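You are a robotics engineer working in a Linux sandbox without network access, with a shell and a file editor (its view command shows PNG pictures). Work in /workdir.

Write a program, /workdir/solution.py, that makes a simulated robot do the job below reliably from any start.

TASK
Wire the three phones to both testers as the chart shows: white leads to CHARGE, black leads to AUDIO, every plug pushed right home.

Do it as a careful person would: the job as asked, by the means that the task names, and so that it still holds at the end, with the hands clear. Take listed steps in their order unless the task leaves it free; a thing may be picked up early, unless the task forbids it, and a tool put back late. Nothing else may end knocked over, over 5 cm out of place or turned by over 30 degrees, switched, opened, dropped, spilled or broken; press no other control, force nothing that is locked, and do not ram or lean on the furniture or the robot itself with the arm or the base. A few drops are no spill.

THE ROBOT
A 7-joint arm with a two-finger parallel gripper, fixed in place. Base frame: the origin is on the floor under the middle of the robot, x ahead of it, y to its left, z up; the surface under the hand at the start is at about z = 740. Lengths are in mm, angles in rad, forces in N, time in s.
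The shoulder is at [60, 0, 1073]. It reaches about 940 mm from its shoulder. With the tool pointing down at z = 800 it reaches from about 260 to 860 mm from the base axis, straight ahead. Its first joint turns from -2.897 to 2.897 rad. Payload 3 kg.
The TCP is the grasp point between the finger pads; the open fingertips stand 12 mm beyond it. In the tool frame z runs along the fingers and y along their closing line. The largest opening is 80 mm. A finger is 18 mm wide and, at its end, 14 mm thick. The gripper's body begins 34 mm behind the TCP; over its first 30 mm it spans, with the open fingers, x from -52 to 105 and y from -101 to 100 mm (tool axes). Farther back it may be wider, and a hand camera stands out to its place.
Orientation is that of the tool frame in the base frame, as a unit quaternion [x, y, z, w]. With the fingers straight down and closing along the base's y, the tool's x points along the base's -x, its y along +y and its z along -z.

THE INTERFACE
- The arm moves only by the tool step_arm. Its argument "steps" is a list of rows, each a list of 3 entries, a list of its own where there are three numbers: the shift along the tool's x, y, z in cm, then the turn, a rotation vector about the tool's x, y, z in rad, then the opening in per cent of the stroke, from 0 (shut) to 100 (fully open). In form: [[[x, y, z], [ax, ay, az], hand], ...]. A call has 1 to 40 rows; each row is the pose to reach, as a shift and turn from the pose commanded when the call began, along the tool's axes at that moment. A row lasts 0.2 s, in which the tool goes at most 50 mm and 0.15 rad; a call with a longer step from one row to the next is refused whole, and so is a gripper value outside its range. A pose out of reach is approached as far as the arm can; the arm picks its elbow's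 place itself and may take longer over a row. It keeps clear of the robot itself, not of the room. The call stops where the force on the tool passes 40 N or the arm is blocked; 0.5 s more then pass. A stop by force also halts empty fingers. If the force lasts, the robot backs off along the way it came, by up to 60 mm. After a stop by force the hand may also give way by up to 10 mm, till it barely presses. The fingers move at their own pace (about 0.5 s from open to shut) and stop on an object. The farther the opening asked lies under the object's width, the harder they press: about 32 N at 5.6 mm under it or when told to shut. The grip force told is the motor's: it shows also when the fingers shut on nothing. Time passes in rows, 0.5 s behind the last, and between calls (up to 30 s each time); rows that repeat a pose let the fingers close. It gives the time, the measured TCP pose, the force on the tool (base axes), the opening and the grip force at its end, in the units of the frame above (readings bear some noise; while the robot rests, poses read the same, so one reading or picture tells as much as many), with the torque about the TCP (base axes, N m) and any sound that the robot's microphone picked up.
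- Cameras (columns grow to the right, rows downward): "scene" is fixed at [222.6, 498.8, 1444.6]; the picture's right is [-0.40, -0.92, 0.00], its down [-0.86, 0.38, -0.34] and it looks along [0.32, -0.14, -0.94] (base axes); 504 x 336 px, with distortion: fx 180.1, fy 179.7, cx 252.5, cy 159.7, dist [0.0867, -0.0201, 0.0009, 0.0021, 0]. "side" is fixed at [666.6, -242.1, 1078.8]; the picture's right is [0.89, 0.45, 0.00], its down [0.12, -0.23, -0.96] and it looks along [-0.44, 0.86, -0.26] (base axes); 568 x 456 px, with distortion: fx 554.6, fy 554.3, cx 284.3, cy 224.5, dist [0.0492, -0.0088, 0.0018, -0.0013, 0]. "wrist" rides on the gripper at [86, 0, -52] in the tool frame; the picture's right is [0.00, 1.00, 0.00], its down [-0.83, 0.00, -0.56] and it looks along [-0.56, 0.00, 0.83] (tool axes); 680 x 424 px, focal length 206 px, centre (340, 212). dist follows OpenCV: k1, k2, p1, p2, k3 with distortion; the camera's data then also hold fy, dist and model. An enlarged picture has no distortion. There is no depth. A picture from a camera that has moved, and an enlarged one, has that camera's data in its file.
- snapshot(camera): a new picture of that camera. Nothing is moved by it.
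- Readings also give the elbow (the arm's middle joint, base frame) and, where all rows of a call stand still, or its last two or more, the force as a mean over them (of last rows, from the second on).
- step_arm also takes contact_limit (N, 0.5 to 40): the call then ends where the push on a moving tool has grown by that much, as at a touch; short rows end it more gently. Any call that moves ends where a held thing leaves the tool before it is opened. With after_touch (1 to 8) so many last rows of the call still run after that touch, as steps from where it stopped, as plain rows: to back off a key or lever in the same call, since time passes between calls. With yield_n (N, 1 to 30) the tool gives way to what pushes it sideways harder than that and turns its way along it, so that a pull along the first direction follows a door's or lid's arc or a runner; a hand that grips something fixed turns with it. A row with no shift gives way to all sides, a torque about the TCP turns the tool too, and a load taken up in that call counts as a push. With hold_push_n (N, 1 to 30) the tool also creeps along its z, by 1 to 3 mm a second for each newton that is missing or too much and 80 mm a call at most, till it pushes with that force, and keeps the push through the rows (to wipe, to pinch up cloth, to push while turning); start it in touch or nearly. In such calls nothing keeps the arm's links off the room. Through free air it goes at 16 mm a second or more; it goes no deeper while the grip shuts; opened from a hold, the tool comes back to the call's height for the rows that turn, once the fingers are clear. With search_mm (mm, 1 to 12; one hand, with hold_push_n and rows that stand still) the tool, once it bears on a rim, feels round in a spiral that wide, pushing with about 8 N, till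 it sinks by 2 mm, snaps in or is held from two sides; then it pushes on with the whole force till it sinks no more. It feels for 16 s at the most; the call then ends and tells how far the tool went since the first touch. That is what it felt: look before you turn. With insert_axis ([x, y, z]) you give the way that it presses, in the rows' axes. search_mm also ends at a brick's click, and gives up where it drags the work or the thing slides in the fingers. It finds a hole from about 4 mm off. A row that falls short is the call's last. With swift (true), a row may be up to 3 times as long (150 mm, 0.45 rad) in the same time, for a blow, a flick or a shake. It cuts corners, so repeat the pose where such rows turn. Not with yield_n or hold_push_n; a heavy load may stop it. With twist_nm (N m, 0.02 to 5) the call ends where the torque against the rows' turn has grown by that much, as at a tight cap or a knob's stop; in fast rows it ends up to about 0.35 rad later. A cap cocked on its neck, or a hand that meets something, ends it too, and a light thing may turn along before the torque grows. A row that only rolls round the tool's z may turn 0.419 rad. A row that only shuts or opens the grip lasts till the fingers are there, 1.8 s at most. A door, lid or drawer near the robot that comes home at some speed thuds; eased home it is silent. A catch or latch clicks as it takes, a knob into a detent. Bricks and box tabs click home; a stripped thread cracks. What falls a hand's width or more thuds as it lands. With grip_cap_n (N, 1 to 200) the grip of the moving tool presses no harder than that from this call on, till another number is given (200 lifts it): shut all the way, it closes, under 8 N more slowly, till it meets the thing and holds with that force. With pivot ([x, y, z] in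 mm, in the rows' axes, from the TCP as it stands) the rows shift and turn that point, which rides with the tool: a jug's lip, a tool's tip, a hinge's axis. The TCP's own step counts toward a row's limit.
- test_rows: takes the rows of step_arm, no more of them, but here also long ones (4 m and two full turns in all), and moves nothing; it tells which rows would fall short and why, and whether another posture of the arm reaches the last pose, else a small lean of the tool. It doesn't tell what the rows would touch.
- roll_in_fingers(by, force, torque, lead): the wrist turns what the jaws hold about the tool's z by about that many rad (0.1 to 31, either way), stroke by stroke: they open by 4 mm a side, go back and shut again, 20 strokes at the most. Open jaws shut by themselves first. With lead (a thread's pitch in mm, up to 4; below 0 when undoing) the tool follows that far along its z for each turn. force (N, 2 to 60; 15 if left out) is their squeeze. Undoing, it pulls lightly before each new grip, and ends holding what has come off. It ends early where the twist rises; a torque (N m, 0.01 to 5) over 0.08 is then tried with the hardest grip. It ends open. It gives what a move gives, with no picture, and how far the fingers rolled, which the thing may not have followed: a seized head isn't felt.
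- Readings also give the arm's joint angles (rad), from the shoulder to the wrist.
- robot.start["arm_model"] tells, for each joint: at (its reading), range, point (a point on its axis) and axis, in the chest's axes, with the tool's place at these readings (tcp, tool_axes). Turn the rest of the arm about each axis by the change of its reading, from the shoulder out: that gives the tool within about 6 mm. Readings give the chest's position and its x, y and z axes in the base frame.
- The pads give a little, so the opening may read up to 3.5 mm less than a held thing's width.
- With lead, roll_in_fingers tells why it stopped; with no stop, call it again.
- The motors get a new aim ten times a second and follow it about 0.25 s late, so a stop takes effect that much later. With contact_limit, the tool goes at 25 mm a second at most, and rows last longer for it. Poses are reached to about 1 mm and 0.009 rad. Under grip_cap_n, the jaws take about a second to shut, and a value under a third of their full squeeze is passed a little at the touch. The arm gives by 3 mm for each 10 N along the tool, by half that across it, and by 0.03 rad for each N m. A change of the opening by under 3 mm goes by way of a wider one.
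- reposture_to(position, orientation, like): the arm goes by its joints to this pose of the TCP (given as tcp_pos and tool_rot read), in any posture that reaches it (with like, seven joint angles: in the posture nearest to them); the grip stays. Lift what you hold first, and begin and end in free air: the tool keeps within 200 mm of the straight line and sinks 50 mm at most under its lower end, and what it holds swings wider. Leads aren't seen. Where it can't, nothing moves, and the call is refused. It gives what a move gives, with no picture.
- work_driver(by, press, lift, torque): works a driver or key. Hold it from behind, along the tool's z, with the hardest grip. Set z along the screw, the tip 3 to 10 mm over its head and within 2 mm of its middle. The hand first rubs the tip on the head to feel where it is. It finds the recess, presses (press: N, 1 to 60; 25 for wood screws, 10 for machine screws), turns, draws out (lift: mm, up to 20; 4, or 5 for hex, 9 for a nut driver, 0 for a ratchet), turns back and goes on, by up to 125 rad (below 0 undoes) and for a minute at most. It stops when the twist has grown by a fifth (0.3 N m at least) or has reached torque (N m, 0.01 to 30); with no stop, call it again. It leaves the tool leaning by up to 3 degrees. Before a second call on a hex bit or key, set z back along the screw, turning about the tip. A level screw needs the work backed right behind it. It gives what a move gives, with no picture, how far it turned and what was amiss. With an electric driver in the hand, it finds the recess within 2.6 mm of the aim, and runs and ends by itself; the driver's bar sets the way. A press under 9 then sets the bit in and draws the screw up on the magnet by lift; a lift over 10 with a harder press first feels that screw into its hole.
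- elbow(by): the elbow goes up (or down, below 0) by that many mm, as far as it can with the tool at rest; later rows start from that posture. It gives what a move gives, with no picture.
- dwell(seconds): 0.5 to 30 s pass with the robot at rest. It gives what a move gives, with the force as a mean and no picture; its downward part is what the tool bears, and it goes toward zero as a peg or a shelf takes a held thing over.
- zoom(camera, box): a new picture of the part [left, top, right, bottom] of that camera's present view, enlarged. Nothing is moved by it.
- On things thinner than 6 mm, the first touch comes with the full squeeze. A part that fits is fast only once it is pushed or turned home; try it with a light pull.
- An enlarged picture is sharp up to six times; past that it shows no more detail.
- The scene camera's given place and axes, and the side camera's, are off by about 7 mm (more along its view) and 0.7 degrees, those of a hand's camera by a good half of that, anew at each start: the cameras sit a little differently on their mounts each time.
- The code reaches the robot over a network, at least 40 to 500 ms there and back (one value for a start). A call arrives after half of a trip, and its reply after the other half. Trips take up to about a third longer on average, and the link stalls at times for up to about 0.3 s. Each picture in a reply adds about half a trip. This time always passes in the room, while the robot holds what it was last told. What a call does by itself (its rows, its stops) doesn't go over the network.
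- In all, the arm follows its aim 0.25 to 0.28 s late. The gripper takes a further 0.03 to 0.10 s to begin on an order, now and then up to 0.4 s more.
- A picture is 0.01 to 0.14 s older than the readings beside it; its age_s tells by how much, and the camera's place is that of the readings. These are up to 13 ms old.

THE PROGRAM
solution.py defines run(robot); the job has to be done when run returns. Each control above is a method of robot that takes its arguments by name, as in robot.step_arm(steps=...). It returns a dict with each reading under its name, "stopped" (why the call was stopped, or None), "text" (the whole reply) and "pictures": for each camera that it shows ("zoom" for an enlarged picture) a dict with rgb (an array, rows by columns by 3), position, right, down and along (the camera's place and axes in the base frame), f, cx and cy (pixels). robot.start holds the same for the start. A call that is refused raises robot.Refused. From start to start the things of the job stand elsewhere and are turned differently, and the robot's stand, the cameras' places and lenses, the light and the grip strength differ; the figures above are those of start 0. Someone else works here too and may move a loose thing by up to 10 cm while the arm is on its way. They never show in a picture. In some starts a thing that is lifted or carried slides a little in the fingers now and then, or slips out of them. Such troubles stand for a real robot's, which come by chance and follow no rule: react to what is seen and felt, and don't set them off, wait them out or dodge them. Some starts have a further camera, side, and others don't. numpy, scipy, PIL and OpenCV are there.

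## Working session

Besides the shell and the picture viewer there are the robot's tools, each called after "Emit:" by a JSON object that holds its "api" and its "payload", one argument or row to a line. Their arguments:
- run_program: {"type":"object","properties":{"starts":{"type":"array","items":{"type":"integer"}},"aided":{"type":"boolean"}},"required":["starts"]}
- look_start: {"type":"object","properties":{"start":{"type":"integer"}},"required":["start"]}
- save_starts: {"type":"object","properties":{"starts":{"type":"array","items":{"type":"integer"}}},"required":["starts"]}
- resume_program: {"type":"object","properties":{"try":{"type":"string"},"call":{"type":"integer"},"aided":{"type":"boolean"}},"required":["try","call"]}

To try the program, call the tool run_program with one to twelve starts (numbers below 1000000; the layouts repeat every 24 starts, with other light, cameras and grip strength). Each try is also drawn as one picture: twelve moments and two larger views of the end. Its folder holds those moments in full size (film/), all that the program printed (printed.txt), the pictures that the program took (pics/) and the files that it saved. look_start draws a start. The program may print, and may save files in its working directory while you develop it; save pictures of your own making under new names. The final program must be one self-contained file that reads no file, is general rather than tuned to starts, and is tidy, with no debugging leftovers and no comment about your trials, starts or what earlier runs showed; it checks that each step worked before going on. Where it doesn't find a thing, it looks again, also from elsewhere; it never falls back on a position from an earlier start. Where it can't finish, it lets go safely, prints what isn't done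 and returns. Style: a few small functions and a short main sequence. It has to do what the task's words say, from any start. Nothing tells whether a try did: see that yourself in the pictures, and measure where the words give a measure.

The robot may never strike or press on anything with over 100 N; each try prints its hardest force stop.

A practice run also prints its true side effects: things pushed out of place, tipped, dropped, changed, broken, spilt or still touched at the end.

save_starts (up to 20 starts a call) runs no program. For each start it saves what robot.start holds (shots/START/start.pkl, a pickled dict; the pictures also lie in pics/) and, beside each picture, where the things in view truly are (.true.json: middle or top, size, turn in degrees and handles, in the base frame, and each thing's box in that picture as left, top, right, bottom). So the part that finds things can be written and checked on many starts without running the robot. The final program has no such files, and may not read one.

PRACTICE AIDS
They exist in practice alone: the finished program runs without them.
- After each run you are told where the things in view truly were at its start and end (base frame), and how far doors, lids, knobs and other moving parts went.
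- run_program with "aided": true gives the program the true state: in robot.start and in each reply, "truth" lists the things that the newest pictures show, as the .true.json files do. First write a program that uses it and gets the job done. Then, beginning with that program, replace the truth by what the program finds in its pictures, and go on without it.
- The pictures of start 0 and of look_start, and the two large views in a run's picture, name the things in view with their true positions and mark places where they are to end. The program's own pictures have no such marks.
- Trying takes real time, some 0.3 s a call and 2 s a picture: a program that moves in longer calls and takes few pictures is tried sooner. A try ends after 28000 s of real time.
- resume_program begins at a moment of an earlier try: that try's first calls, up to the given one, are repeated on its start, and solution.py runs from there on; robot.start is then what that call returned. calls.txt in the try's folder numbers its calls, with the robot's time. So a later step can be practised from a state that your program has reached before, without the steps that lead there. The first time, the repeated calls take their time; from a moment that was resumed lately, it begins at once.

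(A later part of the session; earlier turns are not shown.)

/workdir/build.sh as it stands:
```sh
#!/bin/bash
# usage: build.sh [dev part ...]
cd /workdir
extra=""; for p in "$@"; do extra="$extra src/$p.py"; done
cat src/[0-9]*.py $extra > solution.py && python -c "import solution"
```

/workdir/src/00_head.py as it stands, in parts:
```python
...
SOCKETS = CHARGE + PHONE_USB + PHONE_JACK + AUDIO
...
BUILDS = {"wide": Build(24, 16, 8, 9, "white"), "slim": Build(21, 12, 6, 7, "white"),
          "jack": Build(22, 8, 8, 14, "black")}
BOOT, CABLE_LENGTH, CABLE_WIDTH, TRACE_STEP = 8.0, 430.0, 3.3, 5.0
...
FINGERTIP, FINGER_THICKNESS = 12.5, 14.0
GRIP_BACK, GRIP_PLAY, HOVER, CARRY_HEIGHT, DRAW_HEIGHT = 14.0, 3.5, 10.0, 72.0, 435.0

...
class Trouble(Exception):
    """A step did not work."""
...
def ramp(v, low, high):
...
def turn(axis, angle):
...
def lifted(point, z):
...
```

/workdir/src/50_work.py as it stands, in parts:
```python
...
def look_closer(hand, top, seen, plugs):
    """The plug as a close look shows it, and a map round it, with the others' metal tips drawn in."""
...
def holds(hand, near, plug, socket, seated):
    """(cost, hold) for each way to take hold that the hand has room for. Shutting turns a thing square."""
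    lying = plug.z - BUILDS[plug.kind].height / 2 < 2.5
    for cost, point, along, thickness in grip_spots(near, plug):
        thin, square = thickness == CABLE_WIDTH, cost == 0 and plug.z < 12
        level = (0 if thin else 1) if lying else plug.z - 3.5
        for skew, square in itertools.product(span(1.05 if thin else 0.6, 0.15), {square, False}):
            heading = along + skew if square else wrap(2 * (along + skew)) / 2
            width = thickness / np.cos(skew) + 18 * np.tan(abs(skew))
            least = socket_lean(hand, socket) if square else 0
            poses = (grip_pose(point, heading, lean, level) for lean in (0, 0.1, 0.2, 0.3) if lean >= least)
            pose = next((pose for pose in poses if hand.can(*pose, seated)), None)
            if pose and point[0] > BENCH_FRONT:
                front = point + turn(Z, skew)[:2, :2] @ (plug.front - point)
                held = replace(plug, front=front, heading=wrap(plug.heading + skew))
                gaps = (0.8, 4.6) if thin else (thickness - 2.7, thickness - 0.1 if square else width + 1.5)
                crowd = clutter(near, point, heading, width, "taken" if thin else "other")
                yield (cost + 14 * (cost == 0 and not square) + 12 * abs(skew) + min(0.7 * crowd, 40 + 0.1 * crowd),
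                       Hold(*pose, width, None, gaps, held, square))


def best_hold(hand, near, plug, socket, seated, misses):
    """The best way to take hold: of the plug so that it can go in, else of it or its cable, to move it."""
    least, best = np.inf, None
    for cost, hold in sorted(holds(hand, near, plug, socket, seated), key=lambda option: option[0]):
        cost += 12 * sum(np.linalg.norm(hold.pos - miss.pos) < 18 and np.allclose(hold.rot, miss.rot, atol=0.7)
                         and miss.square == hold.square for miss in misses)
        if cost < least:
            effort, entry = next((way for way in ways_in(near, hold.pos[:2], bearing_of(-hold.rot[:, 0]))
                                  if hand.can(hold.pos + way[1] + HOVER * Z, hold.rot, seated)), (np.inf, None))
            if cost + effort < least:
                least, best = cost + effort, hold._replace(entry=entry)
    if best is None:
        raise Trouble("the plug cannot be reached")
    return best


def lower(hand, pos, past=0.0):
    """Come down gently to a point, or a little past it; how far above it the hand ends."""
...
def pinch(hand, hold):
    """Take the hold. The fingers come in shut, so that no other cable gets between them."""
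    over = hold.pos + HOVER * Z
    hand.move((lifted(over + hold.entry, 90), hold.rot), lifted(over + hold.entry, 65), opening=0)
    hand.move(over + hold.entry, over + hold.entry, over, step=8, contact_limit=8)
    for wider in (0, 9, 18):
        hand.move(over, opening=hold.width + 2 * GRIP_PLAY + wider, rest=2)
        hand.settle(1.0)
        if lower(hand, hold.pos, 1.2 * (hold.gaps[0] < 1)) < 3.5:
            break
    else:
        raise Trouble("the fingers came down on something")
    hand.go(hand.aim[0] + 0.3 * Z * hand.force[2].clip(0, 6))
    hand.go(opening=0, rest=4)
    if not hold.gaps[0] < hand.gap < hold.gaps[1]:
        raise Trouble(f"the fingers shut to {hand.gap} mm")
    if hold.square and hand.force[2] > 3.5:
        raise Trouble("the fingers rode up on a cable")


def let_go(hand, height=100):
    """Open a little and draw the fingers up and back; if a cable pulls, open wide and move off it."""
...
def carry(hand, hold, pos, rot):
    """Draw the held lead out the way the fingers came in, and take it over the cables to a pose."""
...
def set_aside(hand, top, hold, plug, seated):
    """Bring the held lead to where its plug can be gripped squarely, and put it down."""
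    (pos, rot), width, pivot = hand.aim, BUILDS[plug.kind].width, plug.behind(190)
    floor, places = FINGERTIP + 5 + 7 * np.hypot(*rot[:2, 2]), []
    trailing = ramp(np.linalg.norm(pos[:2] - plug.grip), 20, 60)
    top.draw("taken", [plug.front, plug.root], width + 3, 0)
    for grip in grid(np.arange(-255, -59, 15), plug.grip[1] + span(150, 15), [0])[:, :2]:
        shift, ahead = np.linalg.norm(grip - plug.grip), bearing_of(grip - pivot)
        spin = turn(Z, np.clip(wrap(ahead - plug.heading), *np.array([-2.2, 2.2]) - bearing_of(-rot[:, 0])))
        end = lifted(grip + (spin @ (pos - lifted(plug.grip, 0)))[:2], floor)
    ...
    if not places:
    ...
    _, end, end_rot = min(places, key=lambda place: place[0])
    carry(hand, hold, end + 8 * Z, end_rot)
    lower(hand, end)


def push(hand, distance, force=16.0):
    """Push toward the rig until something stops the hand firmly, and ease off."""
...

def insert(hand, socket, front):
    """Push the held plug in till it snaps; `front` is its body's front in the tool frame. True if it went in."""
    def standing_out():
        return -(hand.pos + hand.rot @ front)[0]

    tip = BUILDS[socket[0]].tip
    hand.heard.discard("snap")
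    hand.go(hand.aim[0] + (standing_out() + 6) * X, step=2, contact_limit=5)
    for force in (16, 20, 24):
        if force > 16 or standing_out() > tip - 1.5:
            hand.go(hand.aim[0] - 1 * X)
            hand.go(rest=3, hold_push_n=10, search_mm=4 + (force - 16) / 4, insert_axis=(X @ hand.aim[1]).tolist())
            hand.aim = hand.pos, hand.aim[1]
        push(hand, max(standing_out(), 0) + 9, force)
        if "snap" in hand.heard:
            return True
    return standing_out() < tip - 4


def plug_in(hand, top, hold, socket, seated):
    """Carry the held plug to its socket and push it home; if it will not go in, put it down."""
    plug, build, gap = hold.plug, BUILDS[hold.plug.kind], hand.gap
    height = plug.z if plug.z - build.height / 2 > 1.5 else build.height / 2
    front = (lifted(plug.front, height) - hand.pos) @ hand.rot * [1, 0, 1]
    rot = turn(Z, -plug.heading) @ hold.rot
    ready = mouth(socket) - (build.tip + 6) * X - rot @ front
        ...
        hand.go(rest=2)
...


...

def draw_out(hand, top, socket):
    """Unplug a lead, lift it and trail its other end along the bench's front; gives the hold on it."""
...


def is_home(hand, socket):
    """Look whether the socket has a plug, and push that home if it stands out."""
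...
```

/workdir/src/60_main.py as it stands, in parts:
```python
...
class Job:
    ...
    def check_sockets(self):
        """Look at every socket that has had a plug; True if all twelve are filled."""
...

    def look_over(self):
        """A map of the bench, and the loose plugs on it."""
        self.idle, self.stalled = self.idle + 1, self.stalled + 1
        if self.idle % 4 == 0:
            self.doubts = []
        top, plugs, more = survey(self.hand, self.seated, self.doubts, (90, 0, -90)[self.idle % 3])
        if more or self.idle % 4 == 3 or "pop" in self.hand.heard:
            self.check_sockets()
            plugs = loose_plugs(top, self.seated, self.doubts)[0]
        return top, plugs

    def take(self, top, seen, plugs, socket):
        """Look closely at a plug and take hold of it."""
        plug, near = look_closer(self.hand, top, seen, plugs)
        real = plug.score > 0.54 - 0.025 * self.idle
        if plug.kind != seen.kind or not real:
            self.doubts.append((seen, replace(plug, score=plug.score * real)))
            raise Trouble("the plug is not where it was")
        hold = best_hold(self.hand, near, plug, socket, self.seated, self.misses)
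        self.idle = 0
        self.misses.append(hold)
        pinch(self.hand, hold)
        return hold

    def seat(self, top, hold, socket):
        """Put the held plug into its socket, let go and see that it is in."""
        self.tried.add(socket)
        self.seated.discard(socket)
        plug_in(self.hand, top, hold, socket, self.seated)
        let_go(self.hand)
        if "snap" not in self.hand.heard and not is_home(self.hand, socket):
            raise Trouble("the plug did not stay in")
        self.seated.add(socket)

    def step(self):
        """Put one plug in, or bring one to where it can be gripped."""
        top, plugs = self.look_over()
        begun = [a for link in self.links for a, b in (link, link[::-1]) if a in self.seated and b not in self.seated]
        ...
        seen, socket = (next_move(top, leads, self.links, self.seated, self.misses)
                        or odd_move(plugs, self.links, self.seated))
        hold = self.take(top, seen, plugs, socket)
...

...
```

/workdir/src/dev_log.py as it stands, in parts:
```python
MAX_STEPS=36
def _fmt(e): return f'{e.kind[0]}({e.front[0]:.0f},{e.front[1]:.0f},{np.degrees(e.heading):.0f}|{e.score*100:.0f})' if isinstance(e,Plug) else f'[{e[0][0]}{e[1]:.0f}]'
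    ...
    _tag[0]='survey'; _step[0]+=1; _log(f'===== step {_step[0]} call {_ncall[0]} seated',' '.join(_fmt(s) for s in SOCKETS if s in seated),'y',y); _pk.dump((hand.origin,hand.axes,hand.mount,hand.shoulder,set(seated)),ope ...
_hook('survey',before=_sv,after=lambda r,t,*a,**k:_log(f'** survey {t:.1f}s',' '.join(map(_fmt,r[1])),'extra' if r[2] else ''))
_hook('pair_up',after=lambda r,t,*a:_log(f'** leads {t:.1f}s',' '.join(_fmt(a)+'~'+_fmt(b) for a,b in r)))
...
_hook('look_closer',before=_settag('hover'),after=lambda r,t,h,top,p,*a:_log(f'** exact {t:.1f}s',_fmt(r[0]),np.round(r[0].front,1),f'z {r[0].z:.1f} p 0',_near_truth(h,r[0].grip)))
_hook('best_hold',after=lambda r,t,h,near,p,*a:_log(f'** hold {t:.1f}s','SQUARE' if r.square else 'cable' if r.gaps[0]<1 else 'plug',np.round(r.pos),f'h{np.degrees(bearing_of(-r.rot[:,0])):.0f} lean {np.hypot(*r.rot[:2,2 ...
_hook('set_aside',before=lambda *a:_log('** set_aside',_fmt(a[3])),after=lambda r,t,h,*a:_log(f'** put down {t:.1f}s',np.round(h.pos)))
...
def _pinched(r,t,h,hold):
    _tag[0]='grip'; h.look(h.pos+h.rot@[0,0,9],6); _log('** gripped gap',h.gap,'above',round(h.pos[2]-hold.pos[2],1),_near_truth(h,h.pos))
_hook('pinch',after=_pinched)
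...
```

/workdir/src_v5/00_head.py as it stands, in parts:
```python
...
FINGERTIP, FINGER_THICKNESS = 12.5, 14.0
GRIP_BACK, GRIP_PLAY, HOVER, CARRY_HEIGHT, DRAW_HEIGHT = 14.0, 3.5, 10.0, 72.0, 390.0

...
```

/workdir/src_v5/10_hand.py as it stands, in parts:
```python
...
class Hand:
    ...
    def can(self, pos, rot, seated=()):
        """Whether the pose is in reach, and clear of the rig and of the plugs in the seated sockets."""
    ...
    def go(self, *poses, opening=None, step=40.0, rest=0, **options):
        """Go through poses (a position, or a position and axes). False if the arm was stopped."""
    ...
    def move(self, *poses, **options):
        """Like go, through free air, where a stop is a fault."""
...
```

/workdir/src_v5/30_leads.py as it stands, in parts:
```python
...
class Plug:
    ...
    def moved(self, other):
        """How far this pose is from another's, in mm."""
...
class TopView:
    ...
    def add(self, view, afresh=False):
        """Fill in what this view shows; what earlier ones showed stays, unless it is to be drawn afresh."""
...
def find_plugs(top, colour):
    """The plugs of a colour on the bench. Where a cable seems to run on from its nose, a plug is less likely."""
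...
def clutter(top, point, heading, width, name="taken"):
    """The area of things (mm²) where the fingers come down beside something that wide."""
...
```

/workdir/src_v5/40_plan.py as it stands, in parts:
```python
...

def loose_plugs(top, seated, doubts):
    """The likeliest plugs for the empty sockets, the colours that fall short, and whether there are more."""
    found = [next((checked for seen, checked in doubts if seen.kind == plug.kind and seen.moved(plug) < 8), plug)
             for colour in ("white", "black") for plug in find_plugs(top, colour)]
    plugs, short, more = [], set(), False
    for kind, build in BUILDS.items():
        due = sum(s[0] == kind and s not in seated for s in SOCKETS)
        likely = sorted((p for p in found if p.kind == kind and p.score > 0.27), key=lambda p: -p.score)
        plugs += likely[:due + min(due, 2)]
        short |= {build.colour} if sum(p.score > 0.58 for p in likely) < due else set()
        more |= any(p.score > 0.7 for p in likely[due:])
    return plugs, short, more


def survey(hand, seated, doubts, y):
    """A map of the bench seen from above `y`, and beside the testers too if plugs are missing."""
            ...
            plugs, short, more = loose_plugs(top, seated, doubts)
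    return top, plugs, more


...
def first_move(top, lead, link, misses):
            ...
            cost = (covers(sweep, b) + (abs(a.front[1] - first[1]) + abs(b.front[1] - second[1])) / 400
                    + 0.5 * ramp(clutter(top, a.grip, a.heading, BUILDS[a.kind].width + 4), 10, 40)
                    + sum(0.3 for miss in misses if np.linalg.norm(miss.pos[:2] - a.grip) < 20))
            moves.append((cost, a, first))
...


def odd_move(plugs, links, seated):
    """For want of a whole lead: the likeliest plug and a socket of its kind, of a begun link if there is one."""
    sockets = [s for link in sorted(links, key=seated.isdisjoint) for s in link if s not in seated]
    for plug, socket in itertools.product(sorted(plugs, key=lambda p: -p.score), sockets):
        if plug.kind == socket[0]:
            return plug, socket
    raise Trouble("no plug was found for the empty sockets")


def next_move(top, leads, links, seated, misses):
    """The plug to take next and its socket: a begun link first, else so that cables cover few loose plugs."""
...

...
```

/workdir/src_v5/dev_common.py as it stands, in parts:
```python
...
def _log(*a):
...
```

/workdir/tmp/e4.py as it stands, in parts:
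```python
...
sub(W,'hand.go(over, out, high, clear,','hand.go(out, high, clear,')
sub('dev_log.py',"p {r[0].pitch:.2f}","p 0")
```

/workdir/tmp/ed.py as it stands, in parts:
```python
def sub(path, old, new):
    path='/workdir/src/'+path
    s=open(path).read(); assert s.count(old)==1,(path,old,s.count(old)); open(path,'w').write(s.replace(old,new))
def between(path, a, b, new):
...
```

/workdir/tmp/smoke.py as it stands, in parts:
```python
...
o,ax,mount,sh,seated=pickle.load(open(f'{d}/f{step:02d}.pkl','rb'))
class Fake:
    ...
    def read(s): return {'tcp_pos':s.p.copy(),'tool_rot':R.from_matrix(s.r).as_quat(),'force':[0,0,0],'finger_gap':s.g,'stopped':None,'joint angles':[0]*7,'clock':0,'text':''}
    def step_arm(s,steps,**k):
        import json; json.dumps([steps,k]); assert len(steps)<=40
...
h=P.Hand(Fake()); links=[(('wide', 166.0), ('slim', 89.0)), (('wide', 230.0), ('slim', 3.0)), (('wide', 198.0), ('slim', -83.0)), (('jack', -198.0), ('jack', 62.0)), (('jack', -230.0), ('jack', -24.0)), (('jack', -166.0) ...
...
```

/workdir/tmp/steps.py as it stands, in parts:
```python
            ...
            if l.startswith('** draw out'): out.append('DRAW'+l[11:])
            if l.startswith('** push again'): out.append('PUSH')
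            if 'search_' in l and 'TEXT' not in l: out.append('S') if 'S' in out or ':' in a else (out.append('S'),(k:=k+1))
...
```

```bash
cd /workdir && cp -r src src_v6 && cd tmp && cat > e7.py <<'E'
from ed import *
old=open('/workdir/src_v5/50_work.py').read()
between(W,'def draw_out','def is_home',old[old.index('def draw_out'):old.index('def is_home')])
sub(H,'72.0, 435.0','72.0, 390.0')
between(W,'def insert','def plug_in','''def insert(hand, socket, front):
    """Push the held plug in; `front` is its body's front in the tool frame. True if it snapped home."""
    def standing_out():
        return -(hand.pos + hand.rot @ front)[0]

    def astray():
        return standing_out() < -6 or abs(hand.gap - gap) > 1.5

    tip, gap = BUILDS[socket[0]].tip, hand.gap
    hand.heard.discard("snap")
    hand.go(hand.aim[0] + (standing_out() + 6) * X, step=2, contact_limit=5)
    if standing_out() < tip - 1.5:
        push(hand, max(standing_out(), 0) + 9)
    for force in (16, 20, 24) if socket[0] == "jack" else (16,):
        if "snap" in hand.heard or astray():
            break
        hand.go(hand.aim[0] - 1 * X)
        hand.go(rest=3, hold_push_n=10, search_mm=force / 4, insert_axis=(X @ hand.aim[1]).tolist())
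        hand.aim = hand.pos, hand.aim[1]
        if not astray():
            push(hand, max(standing_out(), 0) + 9, force)
    return "snap" in hand.heard


''')
sub(W,'''thickness == CABLE_WIDTH, cost == 0 and plug.z < 12''','''thickness == CABLE_WIDTH, cost == 0 and plug.z < 12 and plug.kind == socket[0]''')
sub(W,'''(0.8, 4.6) if thin else (thickness - 2.7, thickness - 0.1 if square else width + 1.5)''','''(0.8, 4.6) if thin else (4.6, (thickness if square else width) + 1.5)''')
sub(W,'''    if hold.square and hand.force[2] > 3.5:
        raise Trouble("the fingers rode up on a cable")
''','''    flat = -2.7 < hand.gap - BUILDS[hold.plug.kind].width < 0.1 and hand.force[2] < 3.5
    return hold._replace(square=hold.square and flat)
''')
sub(W,'''"""Take the hold. The fingers come in shut, so that no other cable gets between them."""''','''"""Take the hold, and give it as it turned out. The fingers come in shut, so no other cable gets between them."""''')
sub(W,'''    carry(hand, hold, end + 8 * Z, end_rot)
    lower(hand, end)
''','''    tipped = lifted(end, 60), end_rot @ turn(X, np.random.choice([-0.75, 0.75]))
    on_edge = BUILDS[plug.kind].colour == "white" and 4.6 < hand.gap < 9 and hand.can(*tipped, seated)
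    carry(hand, hold, tipped[0] if on_edge else end + 8 * Z, end_rot)
    if on_edge:
        hand.go(tipped, rest=2, contact_limit=8)
    else:
        lower(hand, end)
''')
sub(W,'''can be gripped squarely, and put it down."""''','''can be gripped squarely, and put it down; tip over one on its edge."""''')
# spare plugs
between(P,'def loose_plugs','def survey','''def loose_plugs(top, seated, doubts):
    """The likeliest plugs for the empty sockets, the colours that fall short, and the plugs too many."""
    found = [next((checked for seen, checked in doubts if seen.kind == plug.kind and seen.moved(plug) < 8), plug)
             for colour in ("white", "black") for plug in find_plugs(top, colour)]
    plugs, short, spare = [], set(), []
    for kind, build in BUILDS.items():
        due = sum(s[0] == kind and s not in seated for s in SOCKETS)
        likely = sorted((p for p in found if p.kind == kind and p.score > 0.27), key=lambda p: -p.score)
        plugs += likely[:due + min(due, 2)]
        short |= {build.colour} if sum(p.score > 0.58 for p in likely) < due else set()
        spare += [p for p in likely[due:] if p.score > 0.55]
    return plugs, short, spare


''')
s=open('/workdir/src/'+P).read().replace('plugs, short, more =','plugs, short, spare =').replace('return top, plugs, more','return top, plugs, spare'); open('/workdir/src/'+P,'w').write(s)
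between(P,'def odd_move','def next_move','''def odd_move(plugs, links, seated):
    """For want of a whole lead: the likeliest plug and a socket for its colour, of a begun link if there is one."""
    sockets = [s for link in sorted(links, key=seated.isdisjoint) for s in link if s not in seated]
    moves = [(p, s) for p in plugs for s in sockets if BUILDS[p.kind].colour == BUILDS[s[0]].colour]
    if not moves:
        raise Trouble("no plug was found for the empty sockets")
    return max(moves, key=lambda move: move[0].score + 0.1 * (move[0].kind == move[1][0]))


''')
sub(P,'''                    + 0.5 * ramp(clutter(top, a.grip, a.heading, BUILDS[a.kind].width + 4), 10, 40)
''','''                    + 0.5 * ramp(clutter(top, a.grip, a.heading, BUILDS[a.kind].width + 4), 10, 40) + ramp(a.score, 0.6, 0.3)
''')
between(M,'    def look_over','    def step','''    def look_over(self):
        """A map of the bench, the loose plugs on it, and any that seem too many."""
        self.idle, self.stalled = self.idle + 1, self.stalled + 1
        if self.idle % 4 == 0:
            self.doubts = []
        top, plugs, spare = survey(self.hand, self.seated, self.doubts, (90, 0, -90)[self.idle % 3])
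        if any(plug.score > 0.7 for plug in spare) or self.idle % 4 == 3 or "pop" in self.hand.heard:
            self.check_sockets()
            plugs, _, spare = loose_plugs(top, self.seated, self.doubts)
        return top, plugs, spare

    def take(self, top, seen, plugs, socket):
        """Look closely at a plug and take hold of it."""
        plug, near = look_closer(self.hand, top, seen, plugs)
        real = plug.score > 0.54 - 0.025 * self.idle
        if plug.kind != seen.kind or not real:
            self.doubts.append((seen, replace(plug, score=plug.score * real)))
            raise Trouble("the plug is not where it was")
        hold = best_hold(self.hand, near, plug, socket, self.seated, self.misses)
        if hold is None:
            self.doubts.append((seen, replace(seen, score=0.3)))
            raise Trouble("the plug cannot be reached")
        self.idle = 0
        self.misses.append(hold)
        return pinch(self.hand, hold)

    def seat(self, top, hold, socket):
        """Put the held plug into its socket, and let go once it has snapped home."""
        self.tried.add(socket)
        self.seated.discard(socket)
        plug_in(self.hand, top, hold, socket, self.seated)
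        self.seated.add(socket)
        let_go(self.hand)

''')
sub(M,'top, plugs = self.look_over()','top, plugs, spare = self.look_over()')
sub(M,'or odd_move(plugs, self.links','or odd_move(plugs + spare, self.links')
sub(W,'''    if best is None:
        raise Trouble("the plug cannot be reached")
''','')
sub(W,'''"""The best way to take hold: of the plug''','''"""The best way to take hold, if any: of the plug''')
sub('dev_log.py',"lambda r,t,h,near,p,*a:_log(f'** hold","lambda r,t,h,near,p,*a:_log('!! best_hold: the plug cannot be reached') if r is None else _log(f'** hold")
sub('dev_log.py',"_log('** gripped gap',h.gap,","_log('** gripped gap',h.gap,'DOWNGRADED' if hold.square and not r.square else '',")
sub('dev_log.py',"'extra' if r[2] else ''","'extra '+' '.join(map(_fmt,r[2])) if r[2] else ''")
sub('dev_log.py',"MAX_STEPS=36","MAX_STEPS=44")
E
python e7.py && sed -i "s/            if l.startswith('\*\* push again')/            if 'DOWNGRADED' in l: out.append('DOWN'+l.split()[3])\n&/" steps.py && cd .. && grep -n DRAW_HEIGHT src_v5/00_head.py src/00_head.py && sed -n '/^def draw_out/,/^def is_home/p' src/50_work.py && cat tmp/smoke.py
```

```text
src_v5/00_head.py:46:GRIP_BACK, GRIP_PLAY, HOVER, CARRY_HEIGHT, DRAW_HEIGHT = 14.0, 3.5, 10.0, 72.0, 390.0
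src/00_head.py:46:GRIP_BACK, GRIP_PLAY, HOVER, CARRY_HEIGHT, DRAW_HEIGHT = 14.0, 3.5, 10.0, 72.0, 390.0
def draw_out(hand, top, socket):
    """Unplug a lead and lift it, which draws its other end out into the open; gives the hold on it."""
    spots = grid([-190], socket[1] + span(195, 15), [0])[:, :2]
    spots = spots[abs(spots[:, 1]) < 280]
    spot = spots[top.at("taken", patch(spots, 0, span(70, 2), span(44, 2))).sum(1).argmin()]
    if not grip_boot(hand, socket, 0):
        raise Trouble("the plug in the socket could not be gripped")
    out, rot = hand.aim[0] - 35 * X, hand.aim[1]
    hand.move(out, step=3)
    clear = lifted(out - 20 * X, CARRY_HEIGHT)
    hand.go(clear, lifted(spot, CARRY_HEIGHT), lifted(spot, DRAW_HEIGHT), step=20, contact_limit=8)
    hand.move(clear, out, step=15, rest=2)
    return Hold(out, rot, 0, np.zeros(3), None, Plug(socket[0], np.array([-35, socket[1]]), 0.0, SOCKET_HEIGHT), True)


def is_home(hand, socket):
import sys,os; sys.path.insert(0,'/workdir/tmp'); sys.path.insert(0,'/workdir')
import numpy as np,cv2,pickle,glob
from sv import mosaic
from scipy.spatial.transform import Rotation as R
os.makedirs('/tmp/smoke',exist_ok=True); os.chdir('/tmp/smoke')
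import solution as P
d='/workdir/runs/015_start20'; step=int(sys.argv[1])
M=mosaic(d,step,cell=0.5)[::-1,::-1].transpose(1,0,2).copy()
o,ax,mount,sh,seated=pickle.load(open(f'{d}/f{step:02d}.pkl','rb'))
class Fake:
    class Refused(Exception): pass
    def __init__(s):
        s.p=np.array([-130.,0,230]); s.r=P.tool_axes(); s.g=80; s.n=0
        s.start=s.read(); s.start['chest position']=sh; s.start['arm_model']={'point':[[0,0,0]]}
    def read(s): return {'tcp_pos':s.p.copy(),'tool_rot':R.from_matrix(s.r).as_quat(),'force':[0,0,0],'finger_gap':s.g,'stopped':None,'joint angles':[0]*7,'clock':0,'text':''}
    def step_arm(s,steps,**k):
        import json; json.dumps([steps,k]); assert len(steps)<=40
        a,b,c=steps[-1]; s.p=s.p+s.r@np.array(a)*10; s.r=s.r@R.from_rotvec(b).as_matrix(); s.g=c*0.8 if c or s.p[2]>70 and s.g>17 or s.g==0 else (s.g-8 if s.g>s.hold else s.g)
        if c: s.hold=s.g-1
        return s.read()
    hold=0
    def zoom(s,camera,box):
        eye=s.p+s.r@P.CAMERA_PLACE; A=s.r@P.CAMERA_AXES; z=680/(box[2]-box[0]); f=206*z; c=(np.array([340,212])-box[:2])*z
        u,v=np.meshgrid(np.arange(680),np.arange(424)); ray=np.stack([(u-c[0])/f,(v-c[1])/f,np.ones(u.shape)],-1)@A.T
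        pt=eye+ray*((4-eye[2])/ray[...,2:]); rgb=cv2.remap(M,np.float32((pt[...,:2]-[-380,-400])/0.5),None,1,borderMode=cv2.BORDER_REPLICATE)
        return {'text':'','pictures':{'zoom':dict(rgb=rgb,f=f,cx=c[0],cy=c[1],position=eye,right=A[:,0],down=A[:,1],along=A[:,2])}}
h=P.Hand(Fake()); links=[(('wide', 166.0), ('slim', 89.0)), (('wide', 230.0), ('slim', 3.0)), (('wide', 198.0), ('slim', -83.0)), (('jack', -198.0), ('jack', 62.0)), (('jack', -230.0), ('jack', -24.0)), (('jack', -166.0), ('jack', -110.0))]
j=P.Job(h,links); j.seated=set(seated); P.MAX_STEPS=int(sys.argv[2])
try: j.wire()
except P.Trouble as e: print(e)
P.push_again(h,('wide',166.),1.5)
```

```bash
cd /workdir && ./build.sh dev_common dev_log && python tmp/smoke.py 1 2 && python -m pyflakes solution.py 2>/dev/null | head
```

```text
these sockets are still empty: [('wide', 230.0), ('wide', 198.0), ('wide', 166.0), ('slim', 89.0), ('slim', 3.0), ('slim', -83.0), ('jack', 62.0), ('jack', -24.0), ('jack', -110.0), ('jack', -166.0), ('jack', -198.0), ('jack', -230.0)]
```

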